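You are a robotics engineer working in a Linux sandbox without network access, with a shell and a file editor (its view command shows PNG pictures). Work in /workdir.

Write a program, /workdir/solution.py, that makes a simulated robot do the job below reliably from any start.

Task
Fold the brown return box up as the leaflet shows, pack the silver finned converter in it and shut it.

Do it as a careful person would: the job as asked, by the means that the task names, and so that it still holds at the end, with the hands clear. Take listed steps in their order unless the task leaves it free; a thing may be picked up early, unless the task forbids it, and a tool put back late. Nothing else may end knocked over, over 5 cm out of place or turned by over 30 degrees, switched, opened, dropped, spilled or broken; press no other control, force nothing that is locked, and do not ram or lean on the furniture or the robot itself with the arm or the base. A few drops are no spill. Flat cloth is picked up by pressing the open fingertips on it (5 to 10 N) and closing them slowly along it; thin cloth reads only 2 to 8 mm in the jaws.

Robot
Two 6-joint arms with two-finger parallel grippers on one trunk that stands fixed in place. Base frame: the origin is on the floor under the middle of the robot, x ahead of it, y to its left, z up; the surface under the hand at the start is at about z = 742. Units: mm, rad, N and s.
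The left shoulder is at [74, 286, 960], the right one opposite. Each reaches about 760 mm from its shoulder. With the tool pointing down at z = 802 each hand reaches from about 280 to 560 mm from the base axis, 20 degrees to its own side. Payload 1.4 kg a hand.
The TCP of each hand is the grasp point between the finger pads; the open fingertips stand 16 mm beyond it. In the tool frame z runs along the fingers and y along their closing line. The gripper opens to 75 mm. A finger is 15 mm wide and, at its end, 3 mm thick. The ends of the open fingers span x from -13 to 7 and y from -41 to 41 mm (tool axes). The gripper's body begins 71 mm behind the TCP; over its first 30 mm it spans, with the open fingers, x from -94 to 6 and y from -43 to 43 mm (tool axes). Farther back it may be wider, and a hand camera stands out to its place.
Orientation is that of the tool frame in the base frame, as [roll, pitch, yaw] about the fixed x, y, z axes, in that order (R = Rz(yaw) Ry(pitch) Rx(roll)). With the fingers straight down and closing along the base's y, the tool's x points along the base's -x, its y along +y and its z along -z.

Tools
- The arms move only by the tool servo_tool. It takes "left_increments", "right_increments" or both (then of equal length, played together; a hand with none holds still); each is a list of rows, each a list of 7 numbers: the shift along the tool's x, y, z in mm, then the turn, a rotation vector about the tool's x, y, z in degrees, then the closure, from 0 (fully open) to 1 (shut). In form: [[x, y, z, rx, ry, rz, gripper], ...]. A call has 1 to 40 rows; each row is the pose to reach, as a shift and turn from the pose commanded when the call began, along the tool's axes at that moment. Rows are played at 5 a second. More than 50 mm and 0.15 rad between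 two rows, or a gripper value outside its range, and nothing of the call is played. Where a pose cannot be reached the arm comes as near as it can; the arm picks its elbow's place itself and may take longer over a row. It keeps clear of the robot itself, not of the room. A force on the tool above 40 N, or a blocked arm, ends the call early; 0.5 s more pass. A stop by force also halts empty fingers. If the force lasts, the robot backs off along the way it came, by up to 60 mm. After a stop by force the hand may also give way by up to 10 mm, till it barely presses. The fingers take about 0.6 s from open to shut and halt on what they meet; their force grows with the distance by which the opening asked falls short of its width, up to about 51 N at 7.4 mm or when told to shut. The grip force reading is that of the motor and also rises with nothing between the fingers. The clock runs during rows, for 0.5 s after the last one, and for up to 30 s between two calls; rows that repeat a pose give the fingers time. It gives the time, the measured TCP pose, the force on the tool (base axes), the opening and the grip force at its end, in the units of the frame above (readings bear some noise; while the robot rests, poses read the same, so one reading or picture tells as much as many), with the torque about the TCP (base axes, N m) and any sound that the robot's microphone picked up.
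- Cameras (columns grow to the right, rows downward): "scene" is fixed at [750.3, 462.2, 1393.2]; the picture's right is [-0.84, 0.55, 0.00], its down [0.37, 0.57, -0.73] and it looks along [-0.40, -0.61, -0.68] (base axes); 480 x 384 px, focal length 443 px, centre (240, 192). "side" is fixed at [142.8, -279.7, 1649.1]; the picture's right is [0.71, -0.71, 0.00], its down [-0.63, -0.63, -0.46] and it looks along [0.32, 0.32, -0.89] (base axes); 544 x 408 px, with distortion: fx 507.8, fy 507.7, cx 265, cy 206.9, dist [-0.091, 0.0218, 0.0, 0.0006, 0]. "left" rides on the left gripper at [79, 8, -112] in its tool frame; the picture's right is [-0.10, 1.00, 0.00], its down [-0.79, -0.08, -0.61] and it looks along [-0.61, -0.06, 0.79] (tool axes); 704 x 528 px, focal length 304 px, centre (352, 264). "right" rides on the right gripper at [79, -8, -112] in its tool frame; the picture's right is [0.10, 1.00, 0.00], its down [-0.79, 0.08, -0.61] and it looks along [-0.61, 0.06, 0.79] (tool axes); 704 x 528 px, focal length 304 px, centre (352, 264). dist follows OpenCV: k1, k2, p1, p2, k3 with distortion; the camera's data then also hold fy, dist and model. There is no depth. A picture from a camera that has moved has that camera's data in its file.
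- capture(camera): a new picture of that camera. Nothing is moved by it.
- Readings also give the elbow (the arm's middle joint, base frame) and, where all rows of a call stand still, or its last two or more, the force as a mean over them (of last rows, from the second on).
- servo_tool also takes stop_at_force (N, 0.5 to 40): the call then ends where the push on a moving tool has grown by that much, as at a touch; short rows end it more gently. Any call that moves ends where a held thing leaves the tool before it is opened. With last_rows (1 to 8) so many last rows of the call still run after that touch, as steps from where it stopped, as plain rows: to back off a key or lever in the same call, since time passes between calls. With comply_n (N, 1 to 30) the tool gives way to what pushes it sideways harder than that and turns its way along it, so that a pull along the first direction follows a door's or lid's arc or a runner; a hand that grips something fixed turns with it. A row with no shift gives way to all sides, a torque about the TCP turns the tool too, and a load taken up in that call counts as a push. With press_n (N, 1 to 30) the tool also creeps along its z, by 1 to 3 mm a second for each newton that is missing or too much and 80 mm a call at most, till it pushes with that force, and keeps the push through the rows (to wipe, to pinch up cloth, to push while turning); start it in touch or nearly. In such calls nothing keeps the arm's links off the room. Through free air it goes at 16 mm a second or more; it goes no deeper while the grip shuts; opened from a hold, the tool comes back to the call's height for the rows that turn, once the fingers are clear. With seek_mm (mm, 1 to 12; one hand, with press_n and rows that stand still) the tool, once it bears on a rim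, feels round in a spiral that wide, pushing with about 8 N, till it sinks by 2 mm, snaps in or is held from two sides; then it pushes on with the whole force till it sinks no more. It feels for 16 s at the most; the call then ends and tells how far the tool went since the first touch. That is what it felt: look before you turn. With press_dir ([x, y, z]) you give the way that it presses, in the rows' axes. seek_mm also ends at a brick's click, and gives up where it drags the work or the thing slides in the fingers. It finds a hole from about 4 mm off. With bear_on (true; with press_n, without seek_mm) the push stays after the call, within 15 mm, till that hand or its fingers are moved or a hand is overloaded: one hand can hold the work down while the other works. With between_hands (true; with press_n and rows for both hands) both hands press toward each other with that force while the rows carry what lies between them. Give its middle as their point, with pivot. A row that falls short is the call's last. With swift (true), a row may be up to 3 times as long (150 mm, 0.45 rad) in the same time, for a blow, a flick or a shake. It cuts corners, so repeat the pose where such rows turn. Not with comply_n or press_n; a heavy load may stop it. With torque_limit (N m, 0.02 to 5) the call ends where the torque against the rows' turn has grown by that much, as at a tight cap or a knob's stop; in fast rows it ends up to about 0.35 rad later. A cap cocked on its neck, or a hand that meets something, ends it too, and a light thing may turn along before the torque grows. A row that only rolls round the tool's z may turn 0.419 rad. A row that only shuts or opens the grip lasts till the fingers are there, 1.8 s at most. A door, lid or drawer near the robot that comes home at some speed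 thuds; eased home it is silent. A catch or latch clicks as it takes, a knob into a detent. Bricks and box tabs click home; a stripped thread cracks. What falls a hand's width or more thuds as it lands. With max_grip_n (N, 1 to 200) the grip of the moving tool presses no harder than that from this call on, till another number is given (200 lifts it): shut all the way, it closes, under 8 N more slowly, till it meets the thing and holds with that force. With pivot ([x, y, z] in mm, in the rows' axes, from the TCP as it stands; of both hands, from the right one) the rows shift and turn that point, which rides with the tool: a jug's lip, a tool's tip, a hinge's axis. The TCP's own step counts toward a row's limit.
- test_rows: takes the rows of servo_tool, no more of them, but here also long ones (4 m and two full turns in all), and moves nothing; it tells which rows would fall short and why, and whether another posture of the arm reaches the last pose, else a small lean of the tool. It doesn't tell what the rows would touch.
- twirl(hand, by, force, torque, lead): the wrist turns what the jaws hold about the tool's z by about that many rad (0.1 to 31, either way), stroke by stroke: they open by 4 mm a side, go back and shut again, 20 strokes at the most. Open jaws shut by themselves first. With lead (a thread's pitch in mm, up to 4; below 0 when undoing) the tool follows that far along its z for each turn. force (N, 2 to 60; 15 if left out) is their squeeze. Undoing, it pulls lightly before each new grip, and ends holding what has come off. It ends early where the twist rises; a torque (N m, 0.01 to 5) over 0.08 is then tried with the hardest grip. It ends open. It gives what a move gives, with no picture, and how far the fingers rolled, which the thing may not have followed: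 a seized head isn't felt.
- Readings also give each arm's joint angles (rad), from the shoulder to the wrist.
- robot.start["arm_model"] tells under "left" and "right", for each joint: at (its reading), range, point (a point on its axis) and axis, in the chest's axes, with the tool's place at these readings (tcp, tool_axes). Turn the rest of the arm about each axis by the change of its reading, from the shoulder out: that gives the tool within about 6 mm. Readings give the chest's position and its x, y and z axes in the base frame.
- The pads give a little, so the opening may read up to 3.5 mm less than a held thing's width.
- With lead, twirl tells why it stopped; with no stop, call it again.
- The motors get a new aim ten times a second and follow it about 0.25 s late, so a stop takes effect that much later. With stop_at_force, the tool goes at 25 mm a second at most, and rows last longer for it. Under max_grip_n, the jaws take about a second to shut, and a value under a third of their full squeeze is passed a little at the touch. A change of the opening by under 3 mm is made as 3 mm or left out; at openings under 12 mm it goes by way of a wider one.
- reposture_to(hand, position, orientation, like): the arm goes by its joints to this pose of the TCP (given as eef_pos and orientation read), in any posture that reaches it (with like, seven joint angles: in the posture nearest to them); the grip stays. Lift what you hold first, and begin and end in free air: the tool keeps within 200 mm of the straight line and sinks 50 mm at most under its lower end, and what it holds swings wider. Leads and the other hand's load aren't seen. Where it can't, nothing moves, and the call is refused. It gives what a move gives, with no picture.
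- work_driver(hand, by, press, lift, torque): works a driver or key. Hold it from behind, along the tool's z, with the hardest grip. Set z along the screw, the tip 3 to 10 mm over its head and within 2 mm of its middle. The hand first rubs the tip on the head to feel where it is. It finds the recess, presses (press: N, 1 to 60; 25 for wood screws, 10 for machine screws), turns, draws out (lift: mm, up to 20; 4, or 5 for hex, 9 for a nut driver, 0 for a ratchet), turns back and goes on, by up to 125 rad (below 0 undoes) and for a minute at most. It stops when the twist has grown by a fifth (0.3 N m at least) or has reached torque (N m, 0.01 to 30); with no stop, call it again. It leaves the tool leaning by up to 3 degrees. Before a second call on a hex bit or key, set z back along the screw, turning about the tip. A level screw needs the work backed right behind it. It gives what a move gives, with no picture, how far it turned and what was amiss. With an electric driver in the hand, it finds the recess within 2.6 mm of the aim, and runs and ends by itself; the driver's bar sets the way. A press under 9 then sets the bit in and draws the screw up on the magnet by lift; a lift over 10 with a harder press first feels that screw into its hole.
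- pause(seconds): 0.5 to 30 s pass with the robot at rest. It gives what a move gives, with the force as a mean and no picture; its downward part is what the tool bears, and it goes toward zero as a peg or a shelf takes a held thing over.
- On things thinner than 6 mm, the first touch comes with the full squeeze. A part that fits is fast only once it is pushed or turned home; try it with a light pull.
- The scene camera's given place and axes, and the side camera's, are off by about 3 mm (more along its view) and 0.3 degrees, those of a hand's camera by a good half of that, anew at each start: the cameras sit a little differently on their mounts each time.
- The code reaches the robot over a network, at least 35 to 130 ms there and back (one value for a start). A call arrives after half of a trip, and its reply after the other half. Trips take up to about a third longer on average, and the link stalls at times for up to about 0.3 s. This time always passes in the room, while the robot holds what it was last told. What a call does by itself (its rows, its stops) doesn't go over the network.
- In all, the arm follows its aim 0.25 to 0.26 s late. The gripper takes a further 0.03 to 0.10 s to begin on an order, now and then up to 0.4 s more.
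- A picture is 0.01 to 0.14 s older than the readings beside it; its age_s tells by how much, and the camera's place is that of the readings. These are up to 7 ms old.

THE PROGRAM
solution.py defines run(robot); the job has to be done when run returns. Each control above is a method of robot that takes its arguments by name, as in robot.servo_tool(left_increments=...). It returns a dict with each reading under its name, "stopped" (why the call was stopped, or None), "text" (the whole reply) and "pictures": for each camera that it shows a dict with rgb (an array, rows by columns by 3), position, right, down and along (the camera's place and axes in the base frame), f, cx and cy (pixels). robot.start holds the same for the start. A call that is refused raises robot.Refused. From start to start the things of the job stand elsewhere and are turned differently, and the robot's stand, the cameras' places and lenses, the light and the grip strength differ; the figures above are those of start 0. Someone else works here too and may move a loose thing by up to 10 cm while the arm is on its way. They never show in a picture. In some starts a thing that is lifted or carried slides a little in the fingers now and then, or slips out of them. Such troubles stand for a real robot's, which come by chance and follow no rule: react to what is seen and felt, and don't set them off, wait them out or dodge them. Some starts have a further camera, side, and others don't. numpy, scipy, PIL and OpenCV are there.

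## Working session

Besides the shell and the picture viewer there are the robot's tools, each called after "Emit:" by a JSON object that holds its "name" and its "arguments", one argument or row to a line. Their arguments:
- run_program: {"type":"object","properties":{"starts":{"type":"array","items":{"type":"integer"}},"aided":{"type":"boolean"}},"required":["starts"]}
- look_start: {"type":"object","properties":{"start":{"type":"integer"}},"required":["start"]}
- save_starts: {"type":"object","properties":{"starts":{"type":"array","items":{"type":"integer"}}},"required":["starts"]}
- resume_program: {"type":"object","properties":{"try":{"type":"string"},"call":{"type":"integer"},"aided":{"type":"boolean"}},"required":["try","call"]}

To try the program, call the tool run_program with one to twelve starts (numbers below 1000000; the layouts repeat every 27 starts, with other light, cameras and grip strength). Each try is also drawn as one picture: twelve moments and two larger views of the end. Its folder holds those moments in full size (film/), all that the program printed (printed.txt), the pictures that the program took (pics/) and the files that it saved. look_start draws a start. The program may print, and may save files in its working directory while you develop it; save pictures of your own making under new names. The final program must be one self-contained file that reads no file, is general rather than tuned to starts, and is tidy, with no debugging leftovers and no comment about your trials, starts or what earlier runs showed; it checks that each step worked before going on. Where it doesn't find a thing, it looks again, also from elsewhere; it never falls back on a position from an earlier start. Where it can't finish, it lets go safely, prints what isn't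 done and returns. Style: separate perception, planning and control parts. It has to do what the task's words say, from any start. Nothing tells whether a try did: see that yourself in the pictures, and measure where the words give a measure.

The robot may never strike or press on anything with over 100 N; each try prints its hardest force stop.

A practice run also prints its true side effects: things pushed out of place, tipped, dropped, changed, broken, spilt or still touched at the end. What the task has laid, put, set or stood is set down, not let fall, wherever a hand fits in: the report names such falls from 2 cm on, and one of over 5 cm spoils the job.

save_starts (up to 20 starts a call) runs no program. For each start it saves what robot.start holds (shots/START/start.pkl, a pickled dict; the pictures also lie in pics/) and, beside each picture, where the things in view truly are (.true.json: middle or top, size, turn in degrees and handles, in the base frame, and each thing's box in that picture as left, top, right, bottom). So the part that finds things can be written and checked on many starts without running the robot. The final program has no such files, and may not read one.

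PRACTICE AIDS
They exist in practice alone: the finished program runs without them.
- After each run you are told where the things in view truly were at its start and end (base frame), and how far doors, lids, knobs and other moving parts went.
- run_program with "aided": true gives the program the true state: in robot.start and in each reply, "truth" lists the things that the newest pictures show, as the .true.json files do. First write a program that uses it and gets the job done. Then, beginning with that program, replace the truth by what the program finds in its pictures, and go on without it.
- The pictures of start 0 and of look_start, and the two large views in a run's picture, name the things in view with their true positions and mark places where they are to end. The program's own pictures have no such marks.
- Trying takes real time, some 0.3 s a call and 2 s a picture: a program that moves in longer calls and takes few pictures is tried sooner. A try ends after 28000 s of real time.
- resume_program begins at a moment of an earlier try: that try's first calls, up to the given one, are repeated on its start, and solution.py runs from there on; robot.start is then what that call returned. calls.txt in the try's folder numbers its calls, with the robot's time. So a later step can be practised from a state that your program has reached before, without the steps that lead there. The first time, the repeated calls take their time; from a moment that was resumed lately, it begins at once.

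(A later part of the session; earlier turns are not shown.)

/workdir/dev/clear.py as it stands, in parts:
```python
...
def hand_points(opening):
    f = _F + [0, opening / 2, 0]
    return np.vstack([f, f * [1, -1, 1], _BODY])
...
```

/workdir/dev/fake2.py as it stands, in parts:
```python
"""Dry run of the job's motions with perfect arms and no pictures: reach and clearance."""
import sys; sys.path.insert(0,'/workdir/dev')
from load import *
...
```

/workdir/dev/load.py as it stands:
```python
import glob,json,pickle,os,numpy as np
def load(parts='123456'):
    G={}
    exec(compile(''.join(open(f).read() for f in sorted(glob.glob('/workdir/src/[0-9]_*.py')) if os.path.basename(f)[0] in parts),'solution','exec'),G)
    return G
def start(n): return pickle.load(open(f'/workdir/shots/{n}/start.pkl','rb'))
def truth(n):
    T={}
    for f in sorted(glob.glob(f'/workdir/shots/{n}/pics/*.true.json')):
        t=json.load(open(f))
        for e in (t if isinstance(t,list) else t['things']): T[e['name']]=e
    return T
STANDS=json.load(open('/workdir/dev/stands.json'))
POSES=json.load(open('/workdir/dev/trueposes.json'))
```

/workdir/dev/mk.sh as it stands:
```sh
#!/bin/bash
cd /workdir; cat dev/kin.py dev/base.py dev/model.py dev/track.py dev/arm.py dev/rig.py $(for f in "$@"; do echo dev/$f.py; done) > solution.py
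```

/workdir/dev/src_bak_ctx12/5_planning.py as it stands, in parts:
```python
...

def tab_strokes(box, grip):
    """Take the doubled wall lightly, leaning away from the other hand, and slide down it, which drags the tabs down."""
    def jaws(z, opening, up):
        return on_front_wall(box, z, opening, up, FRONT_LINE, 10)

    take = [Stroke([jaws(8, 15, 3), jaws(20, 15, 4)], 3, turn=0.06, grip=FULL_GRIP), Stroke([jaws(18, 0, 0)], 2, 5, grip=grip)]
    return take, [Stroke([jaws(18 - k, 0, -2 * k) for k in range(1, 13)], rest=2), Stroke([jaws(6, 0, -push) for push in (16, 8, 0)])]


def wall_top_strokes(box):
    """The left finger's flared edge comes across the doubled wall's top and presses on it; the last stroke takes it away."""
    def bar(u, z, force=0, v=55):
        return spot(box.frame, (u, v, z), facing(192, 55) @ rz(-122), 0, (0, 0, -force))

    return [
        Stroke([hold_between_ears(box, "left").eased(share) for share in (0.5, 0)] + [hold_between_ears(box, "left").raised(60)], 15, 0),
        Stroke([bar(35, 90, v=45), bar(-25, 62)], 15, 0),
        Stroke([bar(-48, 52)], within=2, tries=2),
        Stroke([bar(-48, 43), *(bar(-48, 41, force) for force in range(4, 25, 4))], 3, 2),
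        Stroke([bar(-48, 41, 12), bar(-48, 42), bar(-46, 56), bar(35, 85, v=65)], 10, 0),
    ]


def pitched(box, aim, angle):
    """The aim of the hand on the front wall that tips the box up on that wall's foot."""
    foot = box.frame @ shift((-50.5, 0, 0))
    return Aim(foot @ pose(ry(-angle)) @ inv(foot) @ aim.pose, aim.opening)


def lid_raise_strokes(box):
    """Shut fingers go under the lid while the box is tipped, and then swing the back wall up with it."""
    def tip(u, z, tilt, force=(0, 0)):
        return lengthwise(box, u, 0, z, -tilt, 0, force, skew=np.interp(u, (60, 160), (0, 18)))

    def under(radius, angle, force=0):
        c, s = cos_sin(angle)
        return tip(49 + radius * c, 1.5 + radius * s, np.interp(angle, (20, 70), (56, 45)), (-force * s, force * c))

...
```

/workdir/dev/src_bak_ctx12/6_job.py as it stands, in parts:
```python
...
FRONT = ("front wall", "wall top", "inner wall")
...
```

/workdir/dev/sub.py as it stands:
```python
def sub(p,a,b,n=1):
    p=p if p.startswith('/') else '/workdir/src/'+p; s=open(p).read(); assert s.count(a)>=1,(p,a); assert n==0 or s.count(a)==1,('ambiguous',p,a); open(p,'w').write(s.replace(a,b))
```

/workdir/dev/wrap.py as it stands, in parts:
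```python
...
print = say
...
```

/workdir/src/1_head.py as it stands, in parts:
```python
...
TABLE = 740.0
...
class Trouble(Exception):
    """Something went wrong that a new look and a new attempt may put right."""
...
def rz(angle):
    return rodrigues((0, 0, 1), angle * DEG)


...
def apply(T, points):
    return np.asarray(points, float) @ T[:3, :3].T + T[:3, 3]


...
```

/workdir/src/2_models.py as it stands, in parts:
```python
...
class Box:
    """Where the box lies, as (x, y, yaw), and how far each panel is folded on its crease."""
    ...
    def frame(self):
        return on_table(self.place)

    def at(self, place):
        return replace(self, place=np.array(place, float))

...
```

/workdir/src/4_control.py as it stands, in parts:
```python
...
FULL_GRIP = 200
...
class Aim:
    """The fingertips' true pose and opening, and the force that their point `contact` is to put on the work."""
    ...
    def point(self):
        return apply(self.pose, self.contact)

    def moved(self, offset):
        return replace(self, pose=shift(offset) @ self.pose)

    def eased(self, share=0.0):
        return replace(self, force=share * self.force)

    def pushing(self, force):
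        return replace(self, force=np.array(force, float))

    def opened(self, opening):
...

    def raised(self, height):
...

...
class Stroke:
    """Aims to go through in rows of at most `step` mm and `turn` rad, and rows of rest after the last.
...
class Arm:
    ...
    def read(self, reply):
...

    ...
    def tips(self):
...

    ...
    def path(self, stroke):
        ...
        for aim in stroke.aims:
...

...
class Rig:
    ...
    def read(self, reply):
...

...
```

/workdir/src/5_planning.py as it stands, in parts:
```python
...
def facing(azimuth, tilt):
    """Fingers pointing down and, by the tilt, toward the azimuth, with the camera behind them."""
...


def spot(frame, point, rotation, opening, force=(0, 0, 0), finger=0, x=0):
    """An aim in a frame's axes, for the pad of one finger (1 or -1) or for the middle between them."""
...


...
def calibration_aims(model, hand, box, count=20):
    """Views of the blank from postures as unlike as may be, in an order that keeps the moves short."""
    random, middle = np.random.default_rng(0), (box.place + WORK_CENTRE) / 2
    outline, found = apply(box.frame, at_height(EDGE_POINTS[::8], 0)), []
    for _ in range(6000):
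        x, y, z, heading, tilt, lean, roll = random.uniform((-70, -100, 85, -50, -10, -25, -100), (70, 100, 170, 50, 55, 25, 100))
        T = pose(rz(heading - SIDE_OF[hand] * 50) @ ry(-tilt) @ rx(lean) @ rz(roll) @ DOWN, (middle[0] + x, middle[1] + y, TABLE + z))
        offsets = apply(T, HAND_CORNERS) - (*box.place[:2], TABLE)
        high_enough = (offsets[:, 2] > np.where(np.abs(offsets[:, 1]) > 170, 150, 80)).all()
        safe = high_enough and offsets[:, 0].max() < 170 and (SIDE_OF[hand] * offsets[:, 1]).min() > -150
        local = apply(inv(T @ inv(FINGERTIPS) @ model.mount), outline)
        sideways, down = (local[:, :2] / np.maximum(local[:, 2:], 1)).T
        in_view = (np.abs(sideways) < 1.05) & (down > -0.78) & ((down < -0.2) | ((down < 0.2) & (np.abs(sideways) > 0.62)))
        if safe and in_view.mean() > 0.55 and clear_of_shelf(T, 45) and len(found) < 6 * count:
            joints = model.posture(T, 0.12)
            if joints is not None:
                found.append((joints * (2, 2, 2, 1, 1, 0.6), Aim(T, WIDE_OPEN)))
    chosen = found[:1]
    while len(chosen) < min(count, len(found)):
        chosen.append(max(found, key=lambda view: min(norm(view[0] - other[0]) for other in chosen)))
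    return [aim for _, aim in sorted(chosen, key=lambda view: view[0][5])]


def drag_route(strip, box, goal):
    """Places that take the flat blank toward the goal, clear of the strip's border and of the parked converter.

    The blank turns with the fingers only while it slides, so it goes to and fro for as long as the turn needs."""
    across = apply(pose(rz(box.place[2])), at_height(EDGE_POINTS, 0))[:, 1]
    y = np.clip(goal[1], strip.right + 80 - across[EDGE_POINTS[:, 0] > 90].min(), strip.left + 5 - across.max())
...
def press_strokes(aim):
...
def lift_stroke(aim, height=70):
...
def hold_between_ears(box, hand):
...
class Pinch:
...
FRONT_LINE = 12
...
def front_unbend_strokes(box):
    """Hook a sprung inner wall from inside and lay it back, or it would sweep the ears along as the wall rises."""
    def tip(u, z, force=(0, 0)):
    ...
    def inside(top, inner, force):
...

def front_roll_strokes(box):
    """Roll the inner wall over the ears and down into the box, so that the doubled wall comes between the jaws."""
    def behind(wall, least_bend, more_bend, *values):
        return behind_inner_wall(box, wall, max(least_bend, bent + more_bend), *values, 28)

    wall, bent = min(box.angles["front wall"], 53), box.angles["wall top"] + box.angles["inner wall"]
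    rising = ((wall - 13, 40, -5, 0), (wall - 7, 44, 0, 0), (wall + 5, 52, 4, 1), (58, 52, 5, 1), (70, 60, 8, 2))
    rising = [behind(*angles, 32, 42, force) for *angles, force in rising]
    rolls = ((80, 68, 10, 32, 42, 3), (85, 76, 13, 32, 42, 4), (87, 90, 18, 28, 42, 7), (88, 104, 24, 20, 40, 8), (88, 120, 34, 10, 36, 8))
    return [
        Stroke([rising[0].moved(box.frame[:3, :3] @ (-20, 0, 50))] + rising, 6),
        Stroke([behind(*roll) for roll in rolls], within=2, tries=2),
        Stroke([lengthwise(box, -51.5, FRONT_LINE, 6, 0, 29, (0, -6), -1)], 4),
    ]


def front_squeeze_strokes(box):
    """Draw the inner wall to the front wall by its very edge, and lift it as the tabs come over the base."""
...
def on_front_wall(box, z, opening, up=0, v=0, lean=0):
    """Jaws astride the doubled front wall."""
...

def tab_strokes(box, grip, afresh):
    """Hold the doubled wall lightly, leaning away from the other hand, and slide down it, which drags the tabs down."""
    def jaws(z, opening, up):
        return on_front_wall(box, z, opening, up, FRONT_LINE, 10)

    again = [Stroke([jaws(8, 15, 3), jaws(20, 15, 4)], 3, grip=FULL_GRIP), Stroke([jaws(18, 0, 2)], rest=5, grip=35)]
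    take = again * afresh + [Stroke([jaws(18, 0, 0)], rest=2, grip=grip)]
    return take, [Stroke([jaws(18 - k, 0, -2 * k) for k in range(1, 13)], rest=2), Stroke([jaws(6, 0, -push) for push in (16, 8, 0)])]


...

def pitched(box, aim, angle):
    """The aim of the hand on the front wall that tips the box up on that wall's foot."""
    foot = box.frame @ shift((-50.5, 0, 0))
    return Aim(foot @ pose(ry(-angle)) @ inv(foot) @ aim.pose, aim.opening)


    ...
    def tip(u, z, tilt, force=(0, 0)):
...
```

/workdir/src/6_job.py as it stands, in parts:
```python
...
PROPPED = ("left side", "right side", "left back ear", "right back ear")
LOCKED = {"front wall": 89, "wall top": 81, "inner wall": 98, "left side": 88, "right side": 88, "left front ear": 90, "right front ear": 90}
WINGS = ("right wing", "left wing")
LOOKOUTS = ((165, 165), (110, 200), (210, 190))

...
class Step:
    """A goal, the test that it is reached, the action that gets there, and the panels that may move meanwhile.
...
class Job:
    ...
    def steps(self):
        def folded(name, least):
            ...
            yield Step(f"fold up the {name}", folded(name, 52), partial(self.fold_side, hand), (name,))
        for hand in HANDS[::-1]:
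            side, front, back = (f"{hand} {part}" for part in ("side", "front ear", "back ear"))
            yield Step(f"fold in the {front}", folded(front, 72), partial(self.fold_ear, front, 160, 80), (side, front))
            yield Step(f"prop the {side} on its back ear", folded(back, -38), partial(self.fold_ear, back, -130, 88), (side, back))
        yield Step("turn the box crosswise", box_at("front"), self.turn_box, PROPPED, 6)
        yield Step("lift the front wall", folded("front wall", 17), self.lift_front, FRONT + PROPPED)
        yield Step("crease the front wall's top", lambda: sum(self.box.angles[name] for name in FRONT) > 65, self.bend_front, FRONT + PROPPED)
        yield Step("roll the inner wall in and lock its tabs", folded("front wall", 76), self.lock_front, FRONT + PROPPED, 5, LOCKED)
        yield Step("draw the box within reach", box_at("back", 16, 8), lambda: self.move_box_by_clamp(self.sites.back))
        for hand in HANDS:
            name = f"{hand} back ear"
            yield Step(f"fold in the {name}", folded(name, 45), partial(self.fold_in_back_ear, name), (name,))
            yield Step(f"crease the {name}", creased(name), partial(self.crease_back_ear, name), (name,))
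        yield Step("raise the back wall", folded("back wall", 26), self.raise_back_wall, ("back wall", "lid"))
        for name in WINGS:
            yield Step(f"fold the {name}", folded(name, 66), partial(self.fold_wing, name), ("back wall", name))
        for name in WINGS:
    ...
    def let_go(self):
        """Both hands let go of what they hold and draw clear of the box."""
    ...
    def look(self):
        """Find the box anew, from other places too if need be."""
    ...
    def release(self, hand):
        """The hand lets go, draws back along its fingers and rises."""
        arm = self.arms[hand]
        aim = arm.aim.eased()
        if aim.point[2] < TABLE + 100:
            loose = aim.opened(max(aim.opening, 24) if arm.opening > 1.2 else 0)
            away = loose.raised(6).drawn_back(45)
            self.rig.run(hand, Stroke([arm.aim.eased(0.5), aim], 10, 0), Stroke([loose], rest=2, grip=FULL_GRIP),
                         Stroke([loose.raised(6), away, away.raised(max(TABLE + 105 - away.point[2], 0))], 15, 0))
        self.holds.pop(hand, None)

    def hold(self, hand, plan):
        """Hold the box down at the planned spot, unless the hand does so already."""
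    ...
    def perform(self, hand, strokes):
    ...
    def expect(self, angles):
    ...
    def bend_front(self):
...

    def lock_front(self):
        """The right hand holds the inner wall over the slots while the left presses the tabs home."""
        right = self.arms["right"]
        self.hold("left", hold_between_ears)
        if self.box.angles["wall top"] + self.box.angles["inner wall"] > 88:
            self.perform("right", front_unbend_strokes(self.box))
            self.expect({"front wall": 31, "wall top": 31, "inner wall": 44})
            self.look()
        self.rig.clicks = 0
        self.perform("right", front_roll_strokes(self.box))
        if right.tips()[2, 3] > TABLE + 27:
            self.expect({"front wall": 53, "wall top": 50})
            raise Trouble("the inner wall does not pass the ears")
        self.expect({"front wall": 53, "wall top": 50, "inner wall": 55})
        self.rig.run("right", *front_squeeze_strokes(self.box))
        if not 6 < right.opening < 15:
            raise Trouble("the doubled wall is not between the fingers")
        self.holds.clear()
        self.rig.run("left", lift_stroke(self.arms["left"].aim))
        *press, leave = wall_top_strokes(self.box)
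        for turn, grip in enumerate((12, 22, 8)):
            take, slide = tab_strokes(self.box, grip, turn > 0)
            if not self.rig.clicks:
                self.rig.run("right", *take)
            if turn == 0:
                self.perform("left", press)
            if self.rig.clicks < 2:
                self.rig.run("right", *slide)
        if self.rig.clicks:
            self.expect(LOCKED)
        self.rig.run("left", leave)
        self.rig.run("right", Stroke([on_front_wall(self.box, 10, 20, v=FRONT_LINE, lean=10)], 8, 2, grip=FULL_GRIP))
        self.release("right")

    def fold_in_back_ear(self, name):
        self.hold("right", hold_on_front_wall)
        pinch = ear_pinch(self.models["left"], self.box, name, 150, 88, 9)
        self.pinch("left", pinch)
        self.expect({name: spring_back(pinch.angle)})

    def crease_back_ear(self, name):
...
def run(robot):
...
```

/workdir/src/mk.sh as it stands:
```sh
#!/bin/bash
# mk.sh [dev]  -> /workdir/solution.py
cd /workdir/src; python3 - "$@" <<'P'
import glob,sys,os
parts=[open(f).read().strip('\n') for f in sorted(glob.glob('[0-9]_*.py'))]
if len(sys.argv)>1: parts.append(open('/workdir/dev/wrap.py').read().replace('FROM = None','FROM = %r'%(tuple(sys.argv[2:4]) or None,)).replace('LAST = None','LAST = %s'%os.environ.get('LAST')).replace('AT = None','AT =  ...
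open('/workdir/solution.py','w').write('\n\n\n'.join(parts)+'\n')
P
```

```bash
cd /workdir; cat dev/sub.py; cat > /tmp/e1.py <<'E'
import sys; sys.path.insert(0,'/workdir/dev')
from sub import sub
P='/workdir/src/5_planning.py'; J='/workdir/src/6_job.py'
s=open(P).read()
a=s.index('def tab_strokes'); b=s.index('def pitched')
s=s[:a]+'''def tab_strokes(box, grip):
    """Hold the doubled wall lightly and slide down it, which drags the tabs into their slots; then leave them free to sink."""
    def jaws(z, opening, up):
        return on_front_wall(box, z, opening, up, FRONT_LINE, 10)

    return [Stroke([jaws(18 - k, 0, -2 * k) for k in range(1, 13)], rest=2, grip=grip),
            Stroke([jaws(6, 0, -push) for push in (16, 8, 3)]),
            Stroke([jaws(8, 14, 0)], rest=5, grip=FULL_GRIP)]


def regrip_strokes(box):
    """Take the doubled wall anew, low enough to draw the tabs over the base."""
    def jaws(opening):
        return on_front_wall(box, 14, opening, 0, FRONT_LINE, 10)

    return [Stroke([jaws(15)], within=3, grip=FULL_GRIP), Stroke([jaws(0)], rest=5)]


def wall_top_strokes(box):
    """The left finger's flared edge comes across the doubled wall's top, from over the box, and presses on it."""
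    def bar(u, z, force=0, v=55):
        return spot(box.frame, (u, v, z), facing(192, 55) @ rz(-122), 0, (0, 0, -force))

    return [
        Stroke([bar(35, 90, v=45), bar(-25, 64)], 15, 0),
        Stroke([bar(-53, 54)], within=2, tries=2),
        Stroke([bar(-53, 43), *(bar(-53, 41, force) for force in range(4, 25, 4))], 3, 2),
    ]


def off_wall_top_strokes(box, aim):
    """The finger rises straight up before it draws back, or its tip would hook the wall."""
    above = aim.raised(TABLE + 68 - aim.point[2])
    return [Stroke([aim.eased(0.5), aim.eased(), above], 8, 3), Stroke([above.moved(box.frame[:3, :3] @ (85, 10, 25))], 12, 0)]


'''+s[b:]
a=s.index('    return [\n        Stroke([tip(-16, 90)'); b=s.index('def front_roll_strokes')
s=s[:a]+'''    return [
        Stroke([tip(-16, 90), tip(-16, 36)], 15),
        Stroke([tip(-30, 36, (-1, 0)), tip(-55, 36, (-1, 0)), inside(52, 56, 1), inside(30, 40, 1), inside(14, 25, 1)], 5, 3),
        Stroke([inside(30, 40, 0), tip(-70, 42), tip(-55, 90)], 8, 0),
    ]


'''+s[b:]
open(P,'w').write(s)
s=open(J).read()
a=s.index('    def lock_front'); b=s.index('    def fold_in_back_ear')
s=s[:a]+'''    def lock_front(self):
        self.hold("left", hold_between_ears)
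        if self.box.angles["wall top"] + self.box.angles["inner wall"] > 88:
            self.perform("right", front_unbend_strokes(self.box))
            self.expect({"front wall": 25, "wall top": 30, "inner wall": 40})
            self.bend_front()
            self.look()
        self.rig.clicks = 0
        self.roll_inner_wall()
        self.press_tabs()
        if self.rig.clicks:
            self.expect(LOCKED)
        else:
            self.holds["left"] = hold_between_ears
            self.perform("left", press_strokes(hold_between_ears(self.box, "left")))
        self.rig.run("right", Stroke([on_front_wall(self.box, 10, 20, v=FRONT_LINE, lean=10)], 8, 2, grip=FULL_GRIP))
        self.release("right")

    def roll_inner_wall(self):
        """The right hand brings the inner wall's tabs over their slots, and keeps them there."""
        right = self.arms["right"]
        self.perform("right", front_roll_strokes(self.box))
        if right.tips()[2, 3] > TABLE + 27:
            self.expect({"front wall": 53, "wall top": 50})
            raise Trouble("the inner wall does not pass the ears")
        self.expect({"front wall": 53, "wall top": 50, "inner wall": 55})
        self.rig.run("right", *front_squeeze_strokes(self.box))
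        for _ in range(2):
            if right.opening > DOUBLED_WALL:
                self.rig.run("right", *regrip_strokes(self.box))
        if not 6 < right.opening < 15:
            raise Trouble("the doubled wall is not between the fingers")
        self.rig.run("right", Stroke([Aim(right.tips(), 0).pushing((0, 0, -3))], grip=12))

    def bear_on_wall_top(self):
        """The left hand stops holding the box, which then goes with the right one, and presses on the doubled wall."""
        left, right = self.arms["left"], self.arms["right"]
        offset = self.box.place - (*right.tips()[:2, 3], 0)
        self.holds.clear()
        self.rig.run("left", lift_stroke(left.aim))
        for _ in range(3):
            self.box = self.box.at(offset + (*right.tips()[:2, 3], 0))
            self.perform("left", wall_top_strokes(self.box))
            if left.tips()[2, 3] > TABLE + 33:
                return
            self.rig.run("left", *off_wall_top_strokes(self.box, Aim(left.tips(), 0)))
            offset[:2] -= 3 * self.box.frame[:2, 0]
        raise Trouble("the finger slips off the wall's top")

    def press_tabs(self):
        self.bear_on_wall_top()
        bearing = self.arms["left"].aim
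        for grip in (12, 22, 16):
            self.rig.run("right", *tab_strokes(self.box, grip))
            if self.rig.clicks:
                break
            self.rig.run("left", Stroke([bearing.eased(0.3)]))
            self.rig.run("right", *regrip_strokes(self.box))
            self.rig.run("left", Stroke([bearing], rest=2))
        self.rig.run("left", *off_wall_top_strokes(self.box, bearing))

'''+s[b:]
s=s.replace('WINGS = ("right wing", "left wing")\n','DOUBLED_WALL = 10.5\nWINGS = ("right wing", "left wing")\n')
open(J,'w').write(s)
E
python3 /tmp/e1.py; cat dev/fake2.py | head -80; cat dev/f2.sh
```

```text
def sub(p,a,b,n=1):
    p=p if p.startswith('/') else '/workdir/src/'+p; s=open(p).read(); assert s.count(a)>=1,(p,a); assert n==0 or s.count(a)==1,('ambiguous',p,a); open(p,'w').write(s.replace(a,b))
"""Dry run of the job's motions with perfect arms and no pictures: reach and clearance."""
import sys; sys.path.insert(0,'/workdir/dev')
from load import *
G=load(); globals().update(G)
exec(open('/workdir/dev/clear.py').read().split('def arm_points')[0])
def arm_points(m,q):
    _,P,_=m.chain.frames(q+m.errors[:6]); seg=lambda a,b:[a+(b-a)*t for t in np.linspace(0,1,8)]
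    return np.array(seg(P[2],P[3])+seg(P[3],P[4])+seg(P[4],P[5]))
def scenery_gap(P,stand):
    L=P-[*stand,740]
    boxes=[((305,525,0),(420,660,78)),((150,-112,0),(270,-8,26)),((45,-115,0),(115,-45,27)),((140,-323,0),(270,-140,108))]
    return min(((450+.55*L[:,2]-L[:,0])*.87).min(),min(np.linalg.norm(np.maximum(np.maximum(np.array(lo)-L,L-hi),0),axis=1).min() for lo,hi in boxes))
def box_gap(P,box):
    best=1e9
    for name,F in box.panels.items():
        L=apply(inv(F),P); poly=OUTLINES[name]; lo,hi=np.r_[poly.min(0),0],np.r_[poly.max(0),3]
        best=min(best,np.linalg.norm(np.maximum(np.maximum(lo-L,L-hi),0),axis=1).min())
    return best
class Robot:
    class Refused(Exception): pass
    def __init__(s,n): s.start=start(n)
class FakeRig(Rig):
    hopping=False
    def hop(s,hand,aim):
        s.hopping=True; Rig.hop(s,hand,aim); s.hopping=False
    def play(s,hand,path,grip=None):
        arm=s.arms[hand]; rows=arm.rows(path); s.rows+=len(rows); o=s.arms[OTHER[hand]]; s.calls+=1
        Ho=apply(o.model.tips(o.planned),hand_points(o.aim.opening)); Ao=arm_points(o.model,o.planned); to,ta=cKDTree(Ho),cKDTree(Ao)
        w=dict(cmd=1e9,hands=1e9,shelf=1e9,table=1e9,joint=1e9,scenery=1e9,box=1e9,conv=1e9)
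        for aim,q,c in rows[::-1][::2]:
            L=hand_points(aim.opening); H=apply(arm.model.tips(q),L); A=arm_points(arm.model,q)
            w['table']=min(w['table'],H[L[:,2]<-30,2].min()-740); w['shelf']=min(w['shelf'],np.hypot(np.maximum(H[:,0]-165,0),np.maximum(H[:,2]-855,0)).min())
            w['scenery']=min(w['scenery'],scenery_gap(H,s.stand)); ch=arm.model.chain; w['joint']=min(w['joint'],np.degrees(np.minimum(c-ch.low,ch.high-c).min()))
            w['hands']=min(w['hands'],to.query(H)[0].min(),to.query(A)[0].min()-40,ta.query(H)[0].min()-40,ta.query(A)[0].min()-70)
            Hc=apply(arm.model.chain.tcp(c)@FINGERTIPS,L); w['cmd']=min(w['cmd'],np.hypot(np.maximum(Hc[:,0]-165,0),np.maximum(Hc[:,2]-855,0)).min())
            if s.hopping: w['box']=min(w['box'],box_gap(H,s.job.box))
            if 'converter' not in s.goal and s.job.converter is not None and not s.job.packed:
                Lc=np.abs(apply(inv(on_table(s.job.converter)),H)-(0,0,12)); w['conv']=min(w['conv'],norm(np.maximum(Lc-(58,25,12),0),axis=1).min())
        bad={k:round(v) for k,v in w.items() if v<dict(cmd=12,hands=12,shelf=12,table=6,joint=0,scenery=10,box=12,conv=10)[k]}
        short=max(norm(pose_gap(a.pose,arm.model.tips(q))*POSE_WEIGHTS) for a,q,c in rows)
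        if short>4: bad['short']=-round(short)
        lead=max(norm(pose_gap(arm.model.chain.tcp(c),arm.model.chain.tcp(q))[:3]) for a,q,c in rows); dq=max(np.abs(c-q).max() for a,q,c in rows)
        if lead>114 or dq>.38: bad['lead']=-round(lead); bad['dq']=-round(float(dq),2)
        for k,v in bad.items(): s.bad[k]=min(s.bad.get(k,(1e9,)),(v,hand[0]+('hop' if s.hopping else 'run'),np.round(apply(inv(s.job.box.frame),rows[-1][0].point)).astype(int).tolist()))
        arm.reached(rows[-1]); arm.joints=arm.commanded=arm.planned
        thick=49.6 if 'converter' in s.goal else 6 if 'crease' in s.goal and hand=='left' and 'front' not in s.goal else 8.7 if s.job.holds.get(hand) is on_front_wall or ('roll' in s.goal and hand=='right') else 0 if hand in s.job.holds else 2
        arm.opening=max(arm.aim.opening,thick); s.clicks=2*(hand=='left' and arm.aim.force[2]<-23 and arm.aim.point[2]>775) or s.clicks
        if 'converter' in s.goal and arm.aim.force[2]==-3: s.job.true_converter=np.r_[arm.aim.point[:2],wrap(place_of(arm.aim.pose)[2],180)]
    def regain(s,hand): pass
    def view(s,hand): return None
class FakeJob(Job):
    def look(s): s.views_from(s.box.place,*LOOKOUTS[0])
    def calibrate(s):
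        s.views_from(WORK_CENTRE,130,200,WIDE_OPEN); s.box=Box(s.true_box); s.views_from(s.box.place,*LOOKOUTS[0],WIDE_OPEN)
        for hand in HANDS:
            s.rig.hop(OTHER[hand],aside(OTHER[hand],s.box.place)); aims=calibration_aims(s.models[hand],hand,s.box)
            if len(aims)<20: print('   only',len(aims),'views')
            for aim in aims: s.rig.hop(hand,aim)
            s.rig.hop(hand,perch(hand,s.box.place))
        s.views_from(s.box.place,*LOOKOUTS[0],WIDE_OPEN); e,y=s.rig.stand; s.strip=Strip(e,e+450,y,y+435); s.sites=choose_sites(s.strip)
        for h,a in s.arms.items(): a.recalibrate(ERR[h],None)
G['find_converter']=lambda *a: job.true_converter
for n in map(int,sys.argv[1:]):
    rng=np.random.default_rng(n); ERR={h:np.r_[rng.normal(0,2*DEG,6)*float(os.environ.get('E',0)),np.zeros(20)] for h in HANDS}
    job=FakeJob(Robot(n)); rig=job.rig; rig.__class__=FakeRig; rig.job,rig.stand,rig.rows,rig.calls=job,STANDS[str(n%27)],0,0
    p=POSES[n%27]; job.true_box=np.array([p[0],p[1],np.degrees(p[2])]); c=truth(n)['silver finned converter']; job.true_converter=np.array([*c['centre'][:2],wrap(c['yaw'],180)])
    print('start',n,rig.stand)
    for step in job.steps():
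        rig.goal=step.goal; rig.bad={}; ok=job.achieve(step)
        if rig.bad: print('   !!',step.goal[:28],rig.bad)
        if not ok or job.attempt>2: print('  ',step.goal,ok,'attempts',job.attempt,{k:round(job.box.angles[k]) for k in step.panels})
        if not ok: break
#!/bin/sh
# dry run without the harmless lead/dq entries
cd /workdir; src/mk.sh dev >/dev/null
for n in "$@"; do echo $n; done | xargs -P2 -I{} sh -c 'python3 dev/fake2.py {} > /tmp/f2_{}.txt 2>&1'
for n in "$@"; do sed -E "s/'(lead|dq)': \([^]]*\]\),? ?//g" /tmp/f2_$n.txt | grep -v '{}$'; done
```

```bash
cd /workdir; cat > /tmp/e2.py <<'E'
import sys; sys.path.insert(0,'/workdir/dev')
from sub import sub
J='6_job.py'
sub(J,'''            offset[:2] -= 3 * self.box.frame[:2, 0]
        raise Trouble("the finger slips off the wall's top")
''','''            offset[:2] -= 3 * self.box.frame[:2, 0]
''')
sub(J,'''            loose = aim.opened(max(aim.opening, 24) if arm.opening > 1.2 else 0)
''','''            loose = aim.opened(0 if arm.opening < 1.2 else max(aim.opening, 24 if arm.opening < 7.5 else 45))
''')
sub(J,'''        yield Step("roll the inner wall in and lock its tabs", folded("front wall", 76), self.lock_front, FRONT + PROPPED, 5, LOCKED)
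''','''        yield Step("roll the inner wall in and its tabs into their slots", folded("front wall", 76), self.lock_front, FRONT + PROPPED, 5, LOCKED)
        yield Step("press the tabs till they click", lambda: self.rig.clicks > 0, self.press_front_wall)
''')
sub(J,'''    def fold_in_back_ear(self, name):
''','''    def press_front_wall(self):
        self.let_go()
        self.hold("right", hold_on_front_wall)

    def fold_in_back_ear(self, name):
''')
E
python3 /tmp/e2.py; dev/f2.sh 2 3 4 6 26 23
```

```text
start 2 [250, -150]
   !! roll the inner wall in and i {'hands': (4, 'lrun', [-53, 55, 68]), 'short': (-4, 'rrun', [-46, 4, 105])}
   !! fold the left wing {'box': (8, 'lhop', [148, 114, 107])}
start 3 [200, -150]
   !! roll the inner wall in and i {'hands': (4, 'lrun', [-53, 55, 68]), 'short': (-4, 'rrun', [-46, 4, 105])}
   !! fold the left wing {'box': (8, 'lhop', [148, 114, 107])}
start 4 [150, -100]
   !! turn the box crosswise {'short': (-7, 'lrun', [119, -21, 72])}
   !! roll the inner wall in and i {'hands': (4, 'lrun', [-53, 55, 68]), 'short': (-8, 'rrun', [-46, 4, 105])}
   !! fold the left wing {'box': (12, 'lhop', [148, 114, 107])}
start 6 [300, -100]
   !! roll the inner wall in and i {'short': (-31, 'rrun', [-46, 4, 105]), 'hands': (7, 'lrun', [-53, 55, 68])}
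   !! draw the box within reach {'short': (-5, 'rhop', [-46, 0, 85])}
   !! fold the left wing {'box': (12, 'lhop', [148, 114, 107])}
   !! pack the converter {'scenery': (8, 'rrun', [-98, -223, 5])}
start 26 [150, -50]
   !! roll the inner wall in and i {'short': (-28, 'rrun', [-46, 4, 105]), 'hands': (8, 'lrun', [-53, 55, 68])}
   !! draw the box within reach {'short': (-15, 'rrun', [-46, 0, 52])}
start 23 [200, -100]
   !! turn the box crosswise {'short': (-7, 'lrun', [119, -21, 72])}
   !! roll the inner wall in and i {'hands': (4, 'lrun', [-53, 55, 68]), 'short': (-8, 'rrun', [-46, 4, 105])}
   !! fold the left wing {'box': (12, 'lhop', [148, 114, 107])}
```

```bash
cd /workdir; cat dev/clear.py | head -30; cat > /tmp/g.py <<'E'
import sys; sys.path.insert(0,'/workdir/dev')
from load import *
G=load(); globals().update(G)
exec(open('/workdir/dev/clear.py').read().split('def arm_points')[0])
box=Box(np.zeros(3)); B=inv(box.frame)
for lean,zr in ((10,18),(10,8),(16,8)):
  R=on_front_wall(box,zr,14,0,12,lean); Lr=hand_points(14); Hr=apply(B@R.pose,Lr); t=cKDTree(Hr)
  for v in (55,62):
    for u,z in ((-50,41),(-53,41),(-53,54),(-53,60),(-53,68),(-25,64),(-40,60),(-20,75),(0,80)):
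        A=spot(box.frame,(u,v,z),facing(192,55)@rz(-122),0); L=hand_points(0); H=apply(B@A.pose,L); d,i=t.query(H); k=d.argmin()
        print(lean,zr,v,u,z,'gap %.0f'%d[k],'left pt',np.round(L[k]),'right pt',np.round(Lr[i[k]]),'at',np.round(H[k]))
E
python3 /tmp/g.py
```

```text
# offline clearance model
from scipy.spatial import cKDTree
def _box(x, y, d, step=6):
    g = [np.linspace(a, b, max(2, int(abs(b - a) / step) + 1)) for a, b in (x, y, d)]
    P = np.stack(np.meshgrid(*g, indexing='ij'), -1).reshape(-1, 3)
    on = sum((P[:, i] == g[i][0]) | (P[:, i] == g[i][-1]) for i in range(3)) > 0
    return P[on] * [1, 1, -1]
_F = []
for d in np.r_[0:30:3, 30:82:6]:
    x0 = np.interp(d, [0, 20, 40, 58, 66], [-6, -20, -40, -65, -94]); t = np.interp(d, [0, 20, 40, 60], [3, 6, 13, 27])
    for x in np.linspace(x0, 7, int((7 - x0) / 5) + 2):
        _F += [(x, 0, -d), (x, t, -d)]
_F = np.array(_F)
_BODY = np.vstack([_box((-90, 6), (-48, 48), (82, 107), 8), _box((60, 102), (-24, 24), (108, 150), 8), _box((-14, 66), (-4, 4), (129, 137), 8)] +
                  [[(-44 + 31 * np.cos(a), 31 * np.sin(a), -d) for a in np.arange(0, 6.28, .4)] for d in range(107, 200, 10)])
def hand_points(opening):
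    f = _F + [0, opening / 2, 0]
    return np.vstack([f, f * [1, -1, 1], _BODY])
def arm_points(m, q):
    _, P, _ = m.chain.frames(q + m.x[:6]); P = P + m.x[6:9]
    seg = lambda a, b: [a + (b - a) * t for t in np.linspace(0, 1, 8)]
    return np.array(seg(P[2], P[3]) + seg(P[3], P[4]) + seg(P[4], P[5]))
def panel_gap(P, B, angles, skip=()):
    best = (1e9, '')
    for name, F in panel_frames(angles).items():
        if name in skip: continue
        L = apply(inv(B @ F), P); poly = np.array(PANELS[name][3]); lo, hi = np.r_[poly.min(0), 0], np.r_[poly.max(0), 3]
        d = np.linalg.norm(np.maximum(np.maximum(lo - L, L - hi), 0), axis=1).min()
        best = min(best, (d, name))
    return best
10 18 55 -50 41 gap 16 left pt [-34. -48. -82.] right pt [  6.  48. -90.] at [ 14.  13. 107.]
10 18 55 -53 41 gap 14 left pt [-42. -48. -82.] right pt [  6.  48. -82.] at [ 15.   7. 103.]
10 18 55 -53 54 gap 14 left pt [-42. -48. -82.] right pt [  6.  48. -99.] at [ 15.   7. 116.]
10 18 55 -53 60 gap 12 left pt [-47. -27. -60.] right pt [  6.  48. -82.] at [ 8. 12. 93.]
10 18 55 -53 68 gap 9 left pt [-52. -27. -60.] right pt [  6.  48. -82.] at [10.  8. 98.]
10 18 55 -25 64 gap 31 left pt [-27.  -8. -27.] right pt [  7.  34. -60.] at [ 6. 34. 74.]
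10 18 55 -40 60 gap 21 left pt [-43. -27. -60.] right pt [  6.  48. -82.] at [18. 16. 95.]
10 18 55 -20 75 gap 32 left pt [-36. -12. -36.] right pt [  6.  48. -82.] at [22. 26. 88.]
10 18 55 0 80 gap 42 left pt [-8. -3. -3.] right pt [  7.  34. -60.] at [ 5. 47. 81.]
10 18 62 -50 41 gap 19 left pt [-42. -48. -82.] right pt [  6.  48. -82.] at [ 18.  14. 103.]
10 18 62 -53 41 gap 17 left pt [-42. -48. -82.] right pt [  6.  48. -82.] at [ 15.  14. 103.]
10 18 62 -53 54 gap 14 left pt [  6. -48. -82.] right pt [  60.   24. -108.] at [ -8.  51. 137.]
10 18 62 -53 60 gap 14 left pt [  6. -48. -82.] right pt [  60.   24. -116.] at [ -8.  51. 143.]
10 18 62 -53 68 gap 12 left pt [  7. -27. -66.] right pt [  68.   24. -108.] at [-13.  62. 128.]
10 18 62 -25 64 gap 35 left pt [  7. -27. -60.] right pt [  68.   24. -108.] at [ 10.  61. 120.]
10 18 62 -40 60 gap 25 left pt [-47. -27. -60.] right pt [  6.  48. -82.] at [21. 19. 93.]
10 18 62 -20 75 gap 35 left pt [  7. -19. -48.] right pt [  68.   24. -108.] at [  8.  64. 118.]
10 18 62 0 80 gap 48 left pt [-27.  -8. -27.] right pt [  6.  48. -82.] at [31. 41. 90.]
10 8 55 -50 41 gap 17 left pt [-42. -48. -82.] right pt [  6.  48. -99.] at [ 18.   7. 103.]
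10 8 55 -53 41 gap 15 left pt [-42. -48. -82.] right pt [  6.  48. -99.] at [ 15.   7. 103.]
10 8 55 -53 54 gap 11 left pt [-52. -27. -60.] right pt [  6.  48. -82.] at [10.  8. 84.]
10 8 55 -53 60 gap 9 left pt [-52. -27. -60.] right pt [  6.  48. -82.] at [10.  8. 90.]
10 8 55 -53 68 gap 4 left pt [  7. -27. -60.] right pt [  60.   24. -108.] at [-18.  54. 124.]
10 8 55 -25 64 gap 29 left pt [-43. -14. -42.] right pt [  6.  48. -82.] at [24. 20. 80.]
10 8 55 -40 60 gap 19 left pt [-45. -23. -54.] right pt [  6.  48. -82.] at [16. 15. 87.]
10 8 55 -20 75 gap 30 left pt [-36. -12. -36.] right pt [  6.  48. -82.] at [22. 26. 88.]
10 8 55 0 80 gap 41 left pt [-19.  -6. -18.] right pt [  6.  48. -82.] at [21. 40. 86.]
10 8 62 -50 41 gap 17 left pt [  6. -48. -82.] right pt [  60.   24. -108.] at [ -5.  51. 124.]
10 8 62 -53 41 gap 14 left pt [  6. -48. -82.] right pt [  60.   24. -108.] at [ -8.  51. 124.]
10 8 62 -53 54 gap 15 left pt [  6. -48. -82.] right pt [  60.   24. -116.] at [ -8.  51. 137.]
10 8 62 -53 60 gap 11 left pt [  7. -27. -60.] right pt [  68.   24. -108.] at [-18.  61. 116.]
10 8 62 -53 68 gap 4 left pt [  7. -27. -60.] right pt [  68.   24. -108.] at [-18.  61. 124.]
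10 8 62 -25 64 gap 31 left pt [  7. -23. -54.] right pt [  68.   24. -108.] at [  7.  62. 114.]
10 8 62 -40 60 gap 19 left pt [  7. -27. -60.] right pt [  68.   24. -108.] at [ -5.  61. 116.]
10 8 62 -20 75 gap 31 left pt [  7. -14. -42.] right pt [  68.   24. -108.] at [  5.  66. 112.]
10 8 62 0 80 gap 42 left pt [  7.  -5. -15.] right pt [  68.   24. -108.] at [ 7. 67. 95.]
16 8 55 -50 41 gap 18 left pt [  6. -48. -82.] right pt [  60.   24. -108.] at [ -5.  44. 124.]
16 8 55 -53 41 gap 15 left pt [  6. -48. -82.] right pt [  60.   24. -108.] at [ -8.  44. 124.]
16 8 55 -53 54 gap 14 left pt [  6. -48. -82.] right pt [  68.   24. -116.] at [ -8.  44. 137.]
16 8 55 -53 60 gap 14 left pt [-57. -27. -60.] right pt [  6.  48. -82.] at [12.  5. 88.]
16 8 55 -53 68 gap 9 left pt [  7. -27. -60.] right pt [  68.   24. -108.] at [-18.  54. 124.]
16 8 55 -25 64 gap 34 left pt [  7. -23. -54.] right pt [  68.   24. -108.] at [  7.  55. 114.]
16 8 55 -40 60 gap 23 left pt [  7. -27. -60.] right pt [  68.   24. -108.] at [ -5.  54. 116.]
16 8 55 -20 75 gap 33 left pt [  7. -19. -48.] right pt [  77.   24. -108.] at [  8.  57. 118.]
16 8 55 0 80 gap 47 left pt [  7.  -7. -24.] right pt [  68.   24. -108.] at [ 13.  60. 102.]
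16 8 62 -50 41 gap 18 left pt [  6. -48. -82.] right pt [  68.   24. -108.] at [ -5.  51. 124.]
16 8 62 -53 41 gap 16 left pt [  6. -48. -82.] right pt [  68.   24. -108.] at [ -8.  51. 124.]
16 8 62 -53 54 gap 15 left pt [  6. -48. -82.] right pt [  77.   24. -116.] at [ -8.  51. 137.]
16 8 62 -53 60 gap 14 left pt [  6. -48. -82.] right pt [  77.   24. -116.] at [ -8.  51. 143.]
16 8 62 -53 68 gap 11 left pt [  7. -27. -60.] right pt [  77.   24. -108.] at [-18.  61. 124.]
16 8 62 -25 64 gap 34 left pt [  7. -27. -60.] right pt [  77.   24. -108.] at [ 10.  61. 120.]
16 8 62 -40 60 gap 24 left pt [  7. -27. -60.] right pt [  77.   24. -108.] at [ -5.  61. 116.]
16 8 62 -20 75 gap 34 left pt [  7. -19. -48.] right pt [  77.   24. -108.] at [  8.  64. 118.]
16 8 62 0 80 gap 48 left pt [  7.  -8. -27.] right pt [  77.   24. -108.] at [ 15.  67. 104.]
```

```bash
cd /workdir; cat > /tmp/e3.py <<'E'
import sys; sys.path.insert(0,'/workdir/dev')
from sub import sub
P='5_planning.py'
sub(P,'def bar(u, z, force=0, v=55):','def bar(u, z, force=0, v=58):')
sub(P,'Stroke([jaws(8, 14, 0)], rest=5, grip=FULL_GRIP)]','Stroke([jaws(8, 14, 0)], rest=3, grip=FULL_GRIP), Stroke([jaws(14, 14, 0)], 3, 2)]')
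sub(P,'''    above = aim.raised(TABLE + 68 - aim.point[2])
    return [Stroke([aim.eased(0.5), aim.eased(), above], 8, 3), Stroke([above.moved(box.frame[:3, :3] @ (85, 10, 25))], 12, 0)]
''','''    above = aim.raised(TABLE + 60 - aim.point[2])
    away = [above.moved(box.frame[:3, :3] @ offset) for offset in ((25, 0, 14), (85, 7, 32))]
    return [Stroke([aim.eased(0.5), aim.eased(), above], 8, 3), Stroke(away, 8, 0)]
''')
E
python3 /tmp/e3.py; dev/f2.sh 2 6; src/mk.sh dev
```

```text
start 2 [250, -150]
   !! roll the inner wall in and i {'short': (-4, 'rrun', [-46, 4, 105])}
   !! fold the left wing {'box': (8, 'lhop', [148, 114, 107])}
start 6 [300, -100]
   !! roll the inner wall in and i {'short': (-31, 'rrun', [-46, 4, 105]), }
   !! draw the box within reach {'short': (-5, 'rhop', [-46, 0, 85])}
   !! fold the left wing {'box': (12, 'lhop', [148, 114, 107])}
   !! pack the converter {'scenery': (8, 'rrun', [-98, -223, 5])}
```

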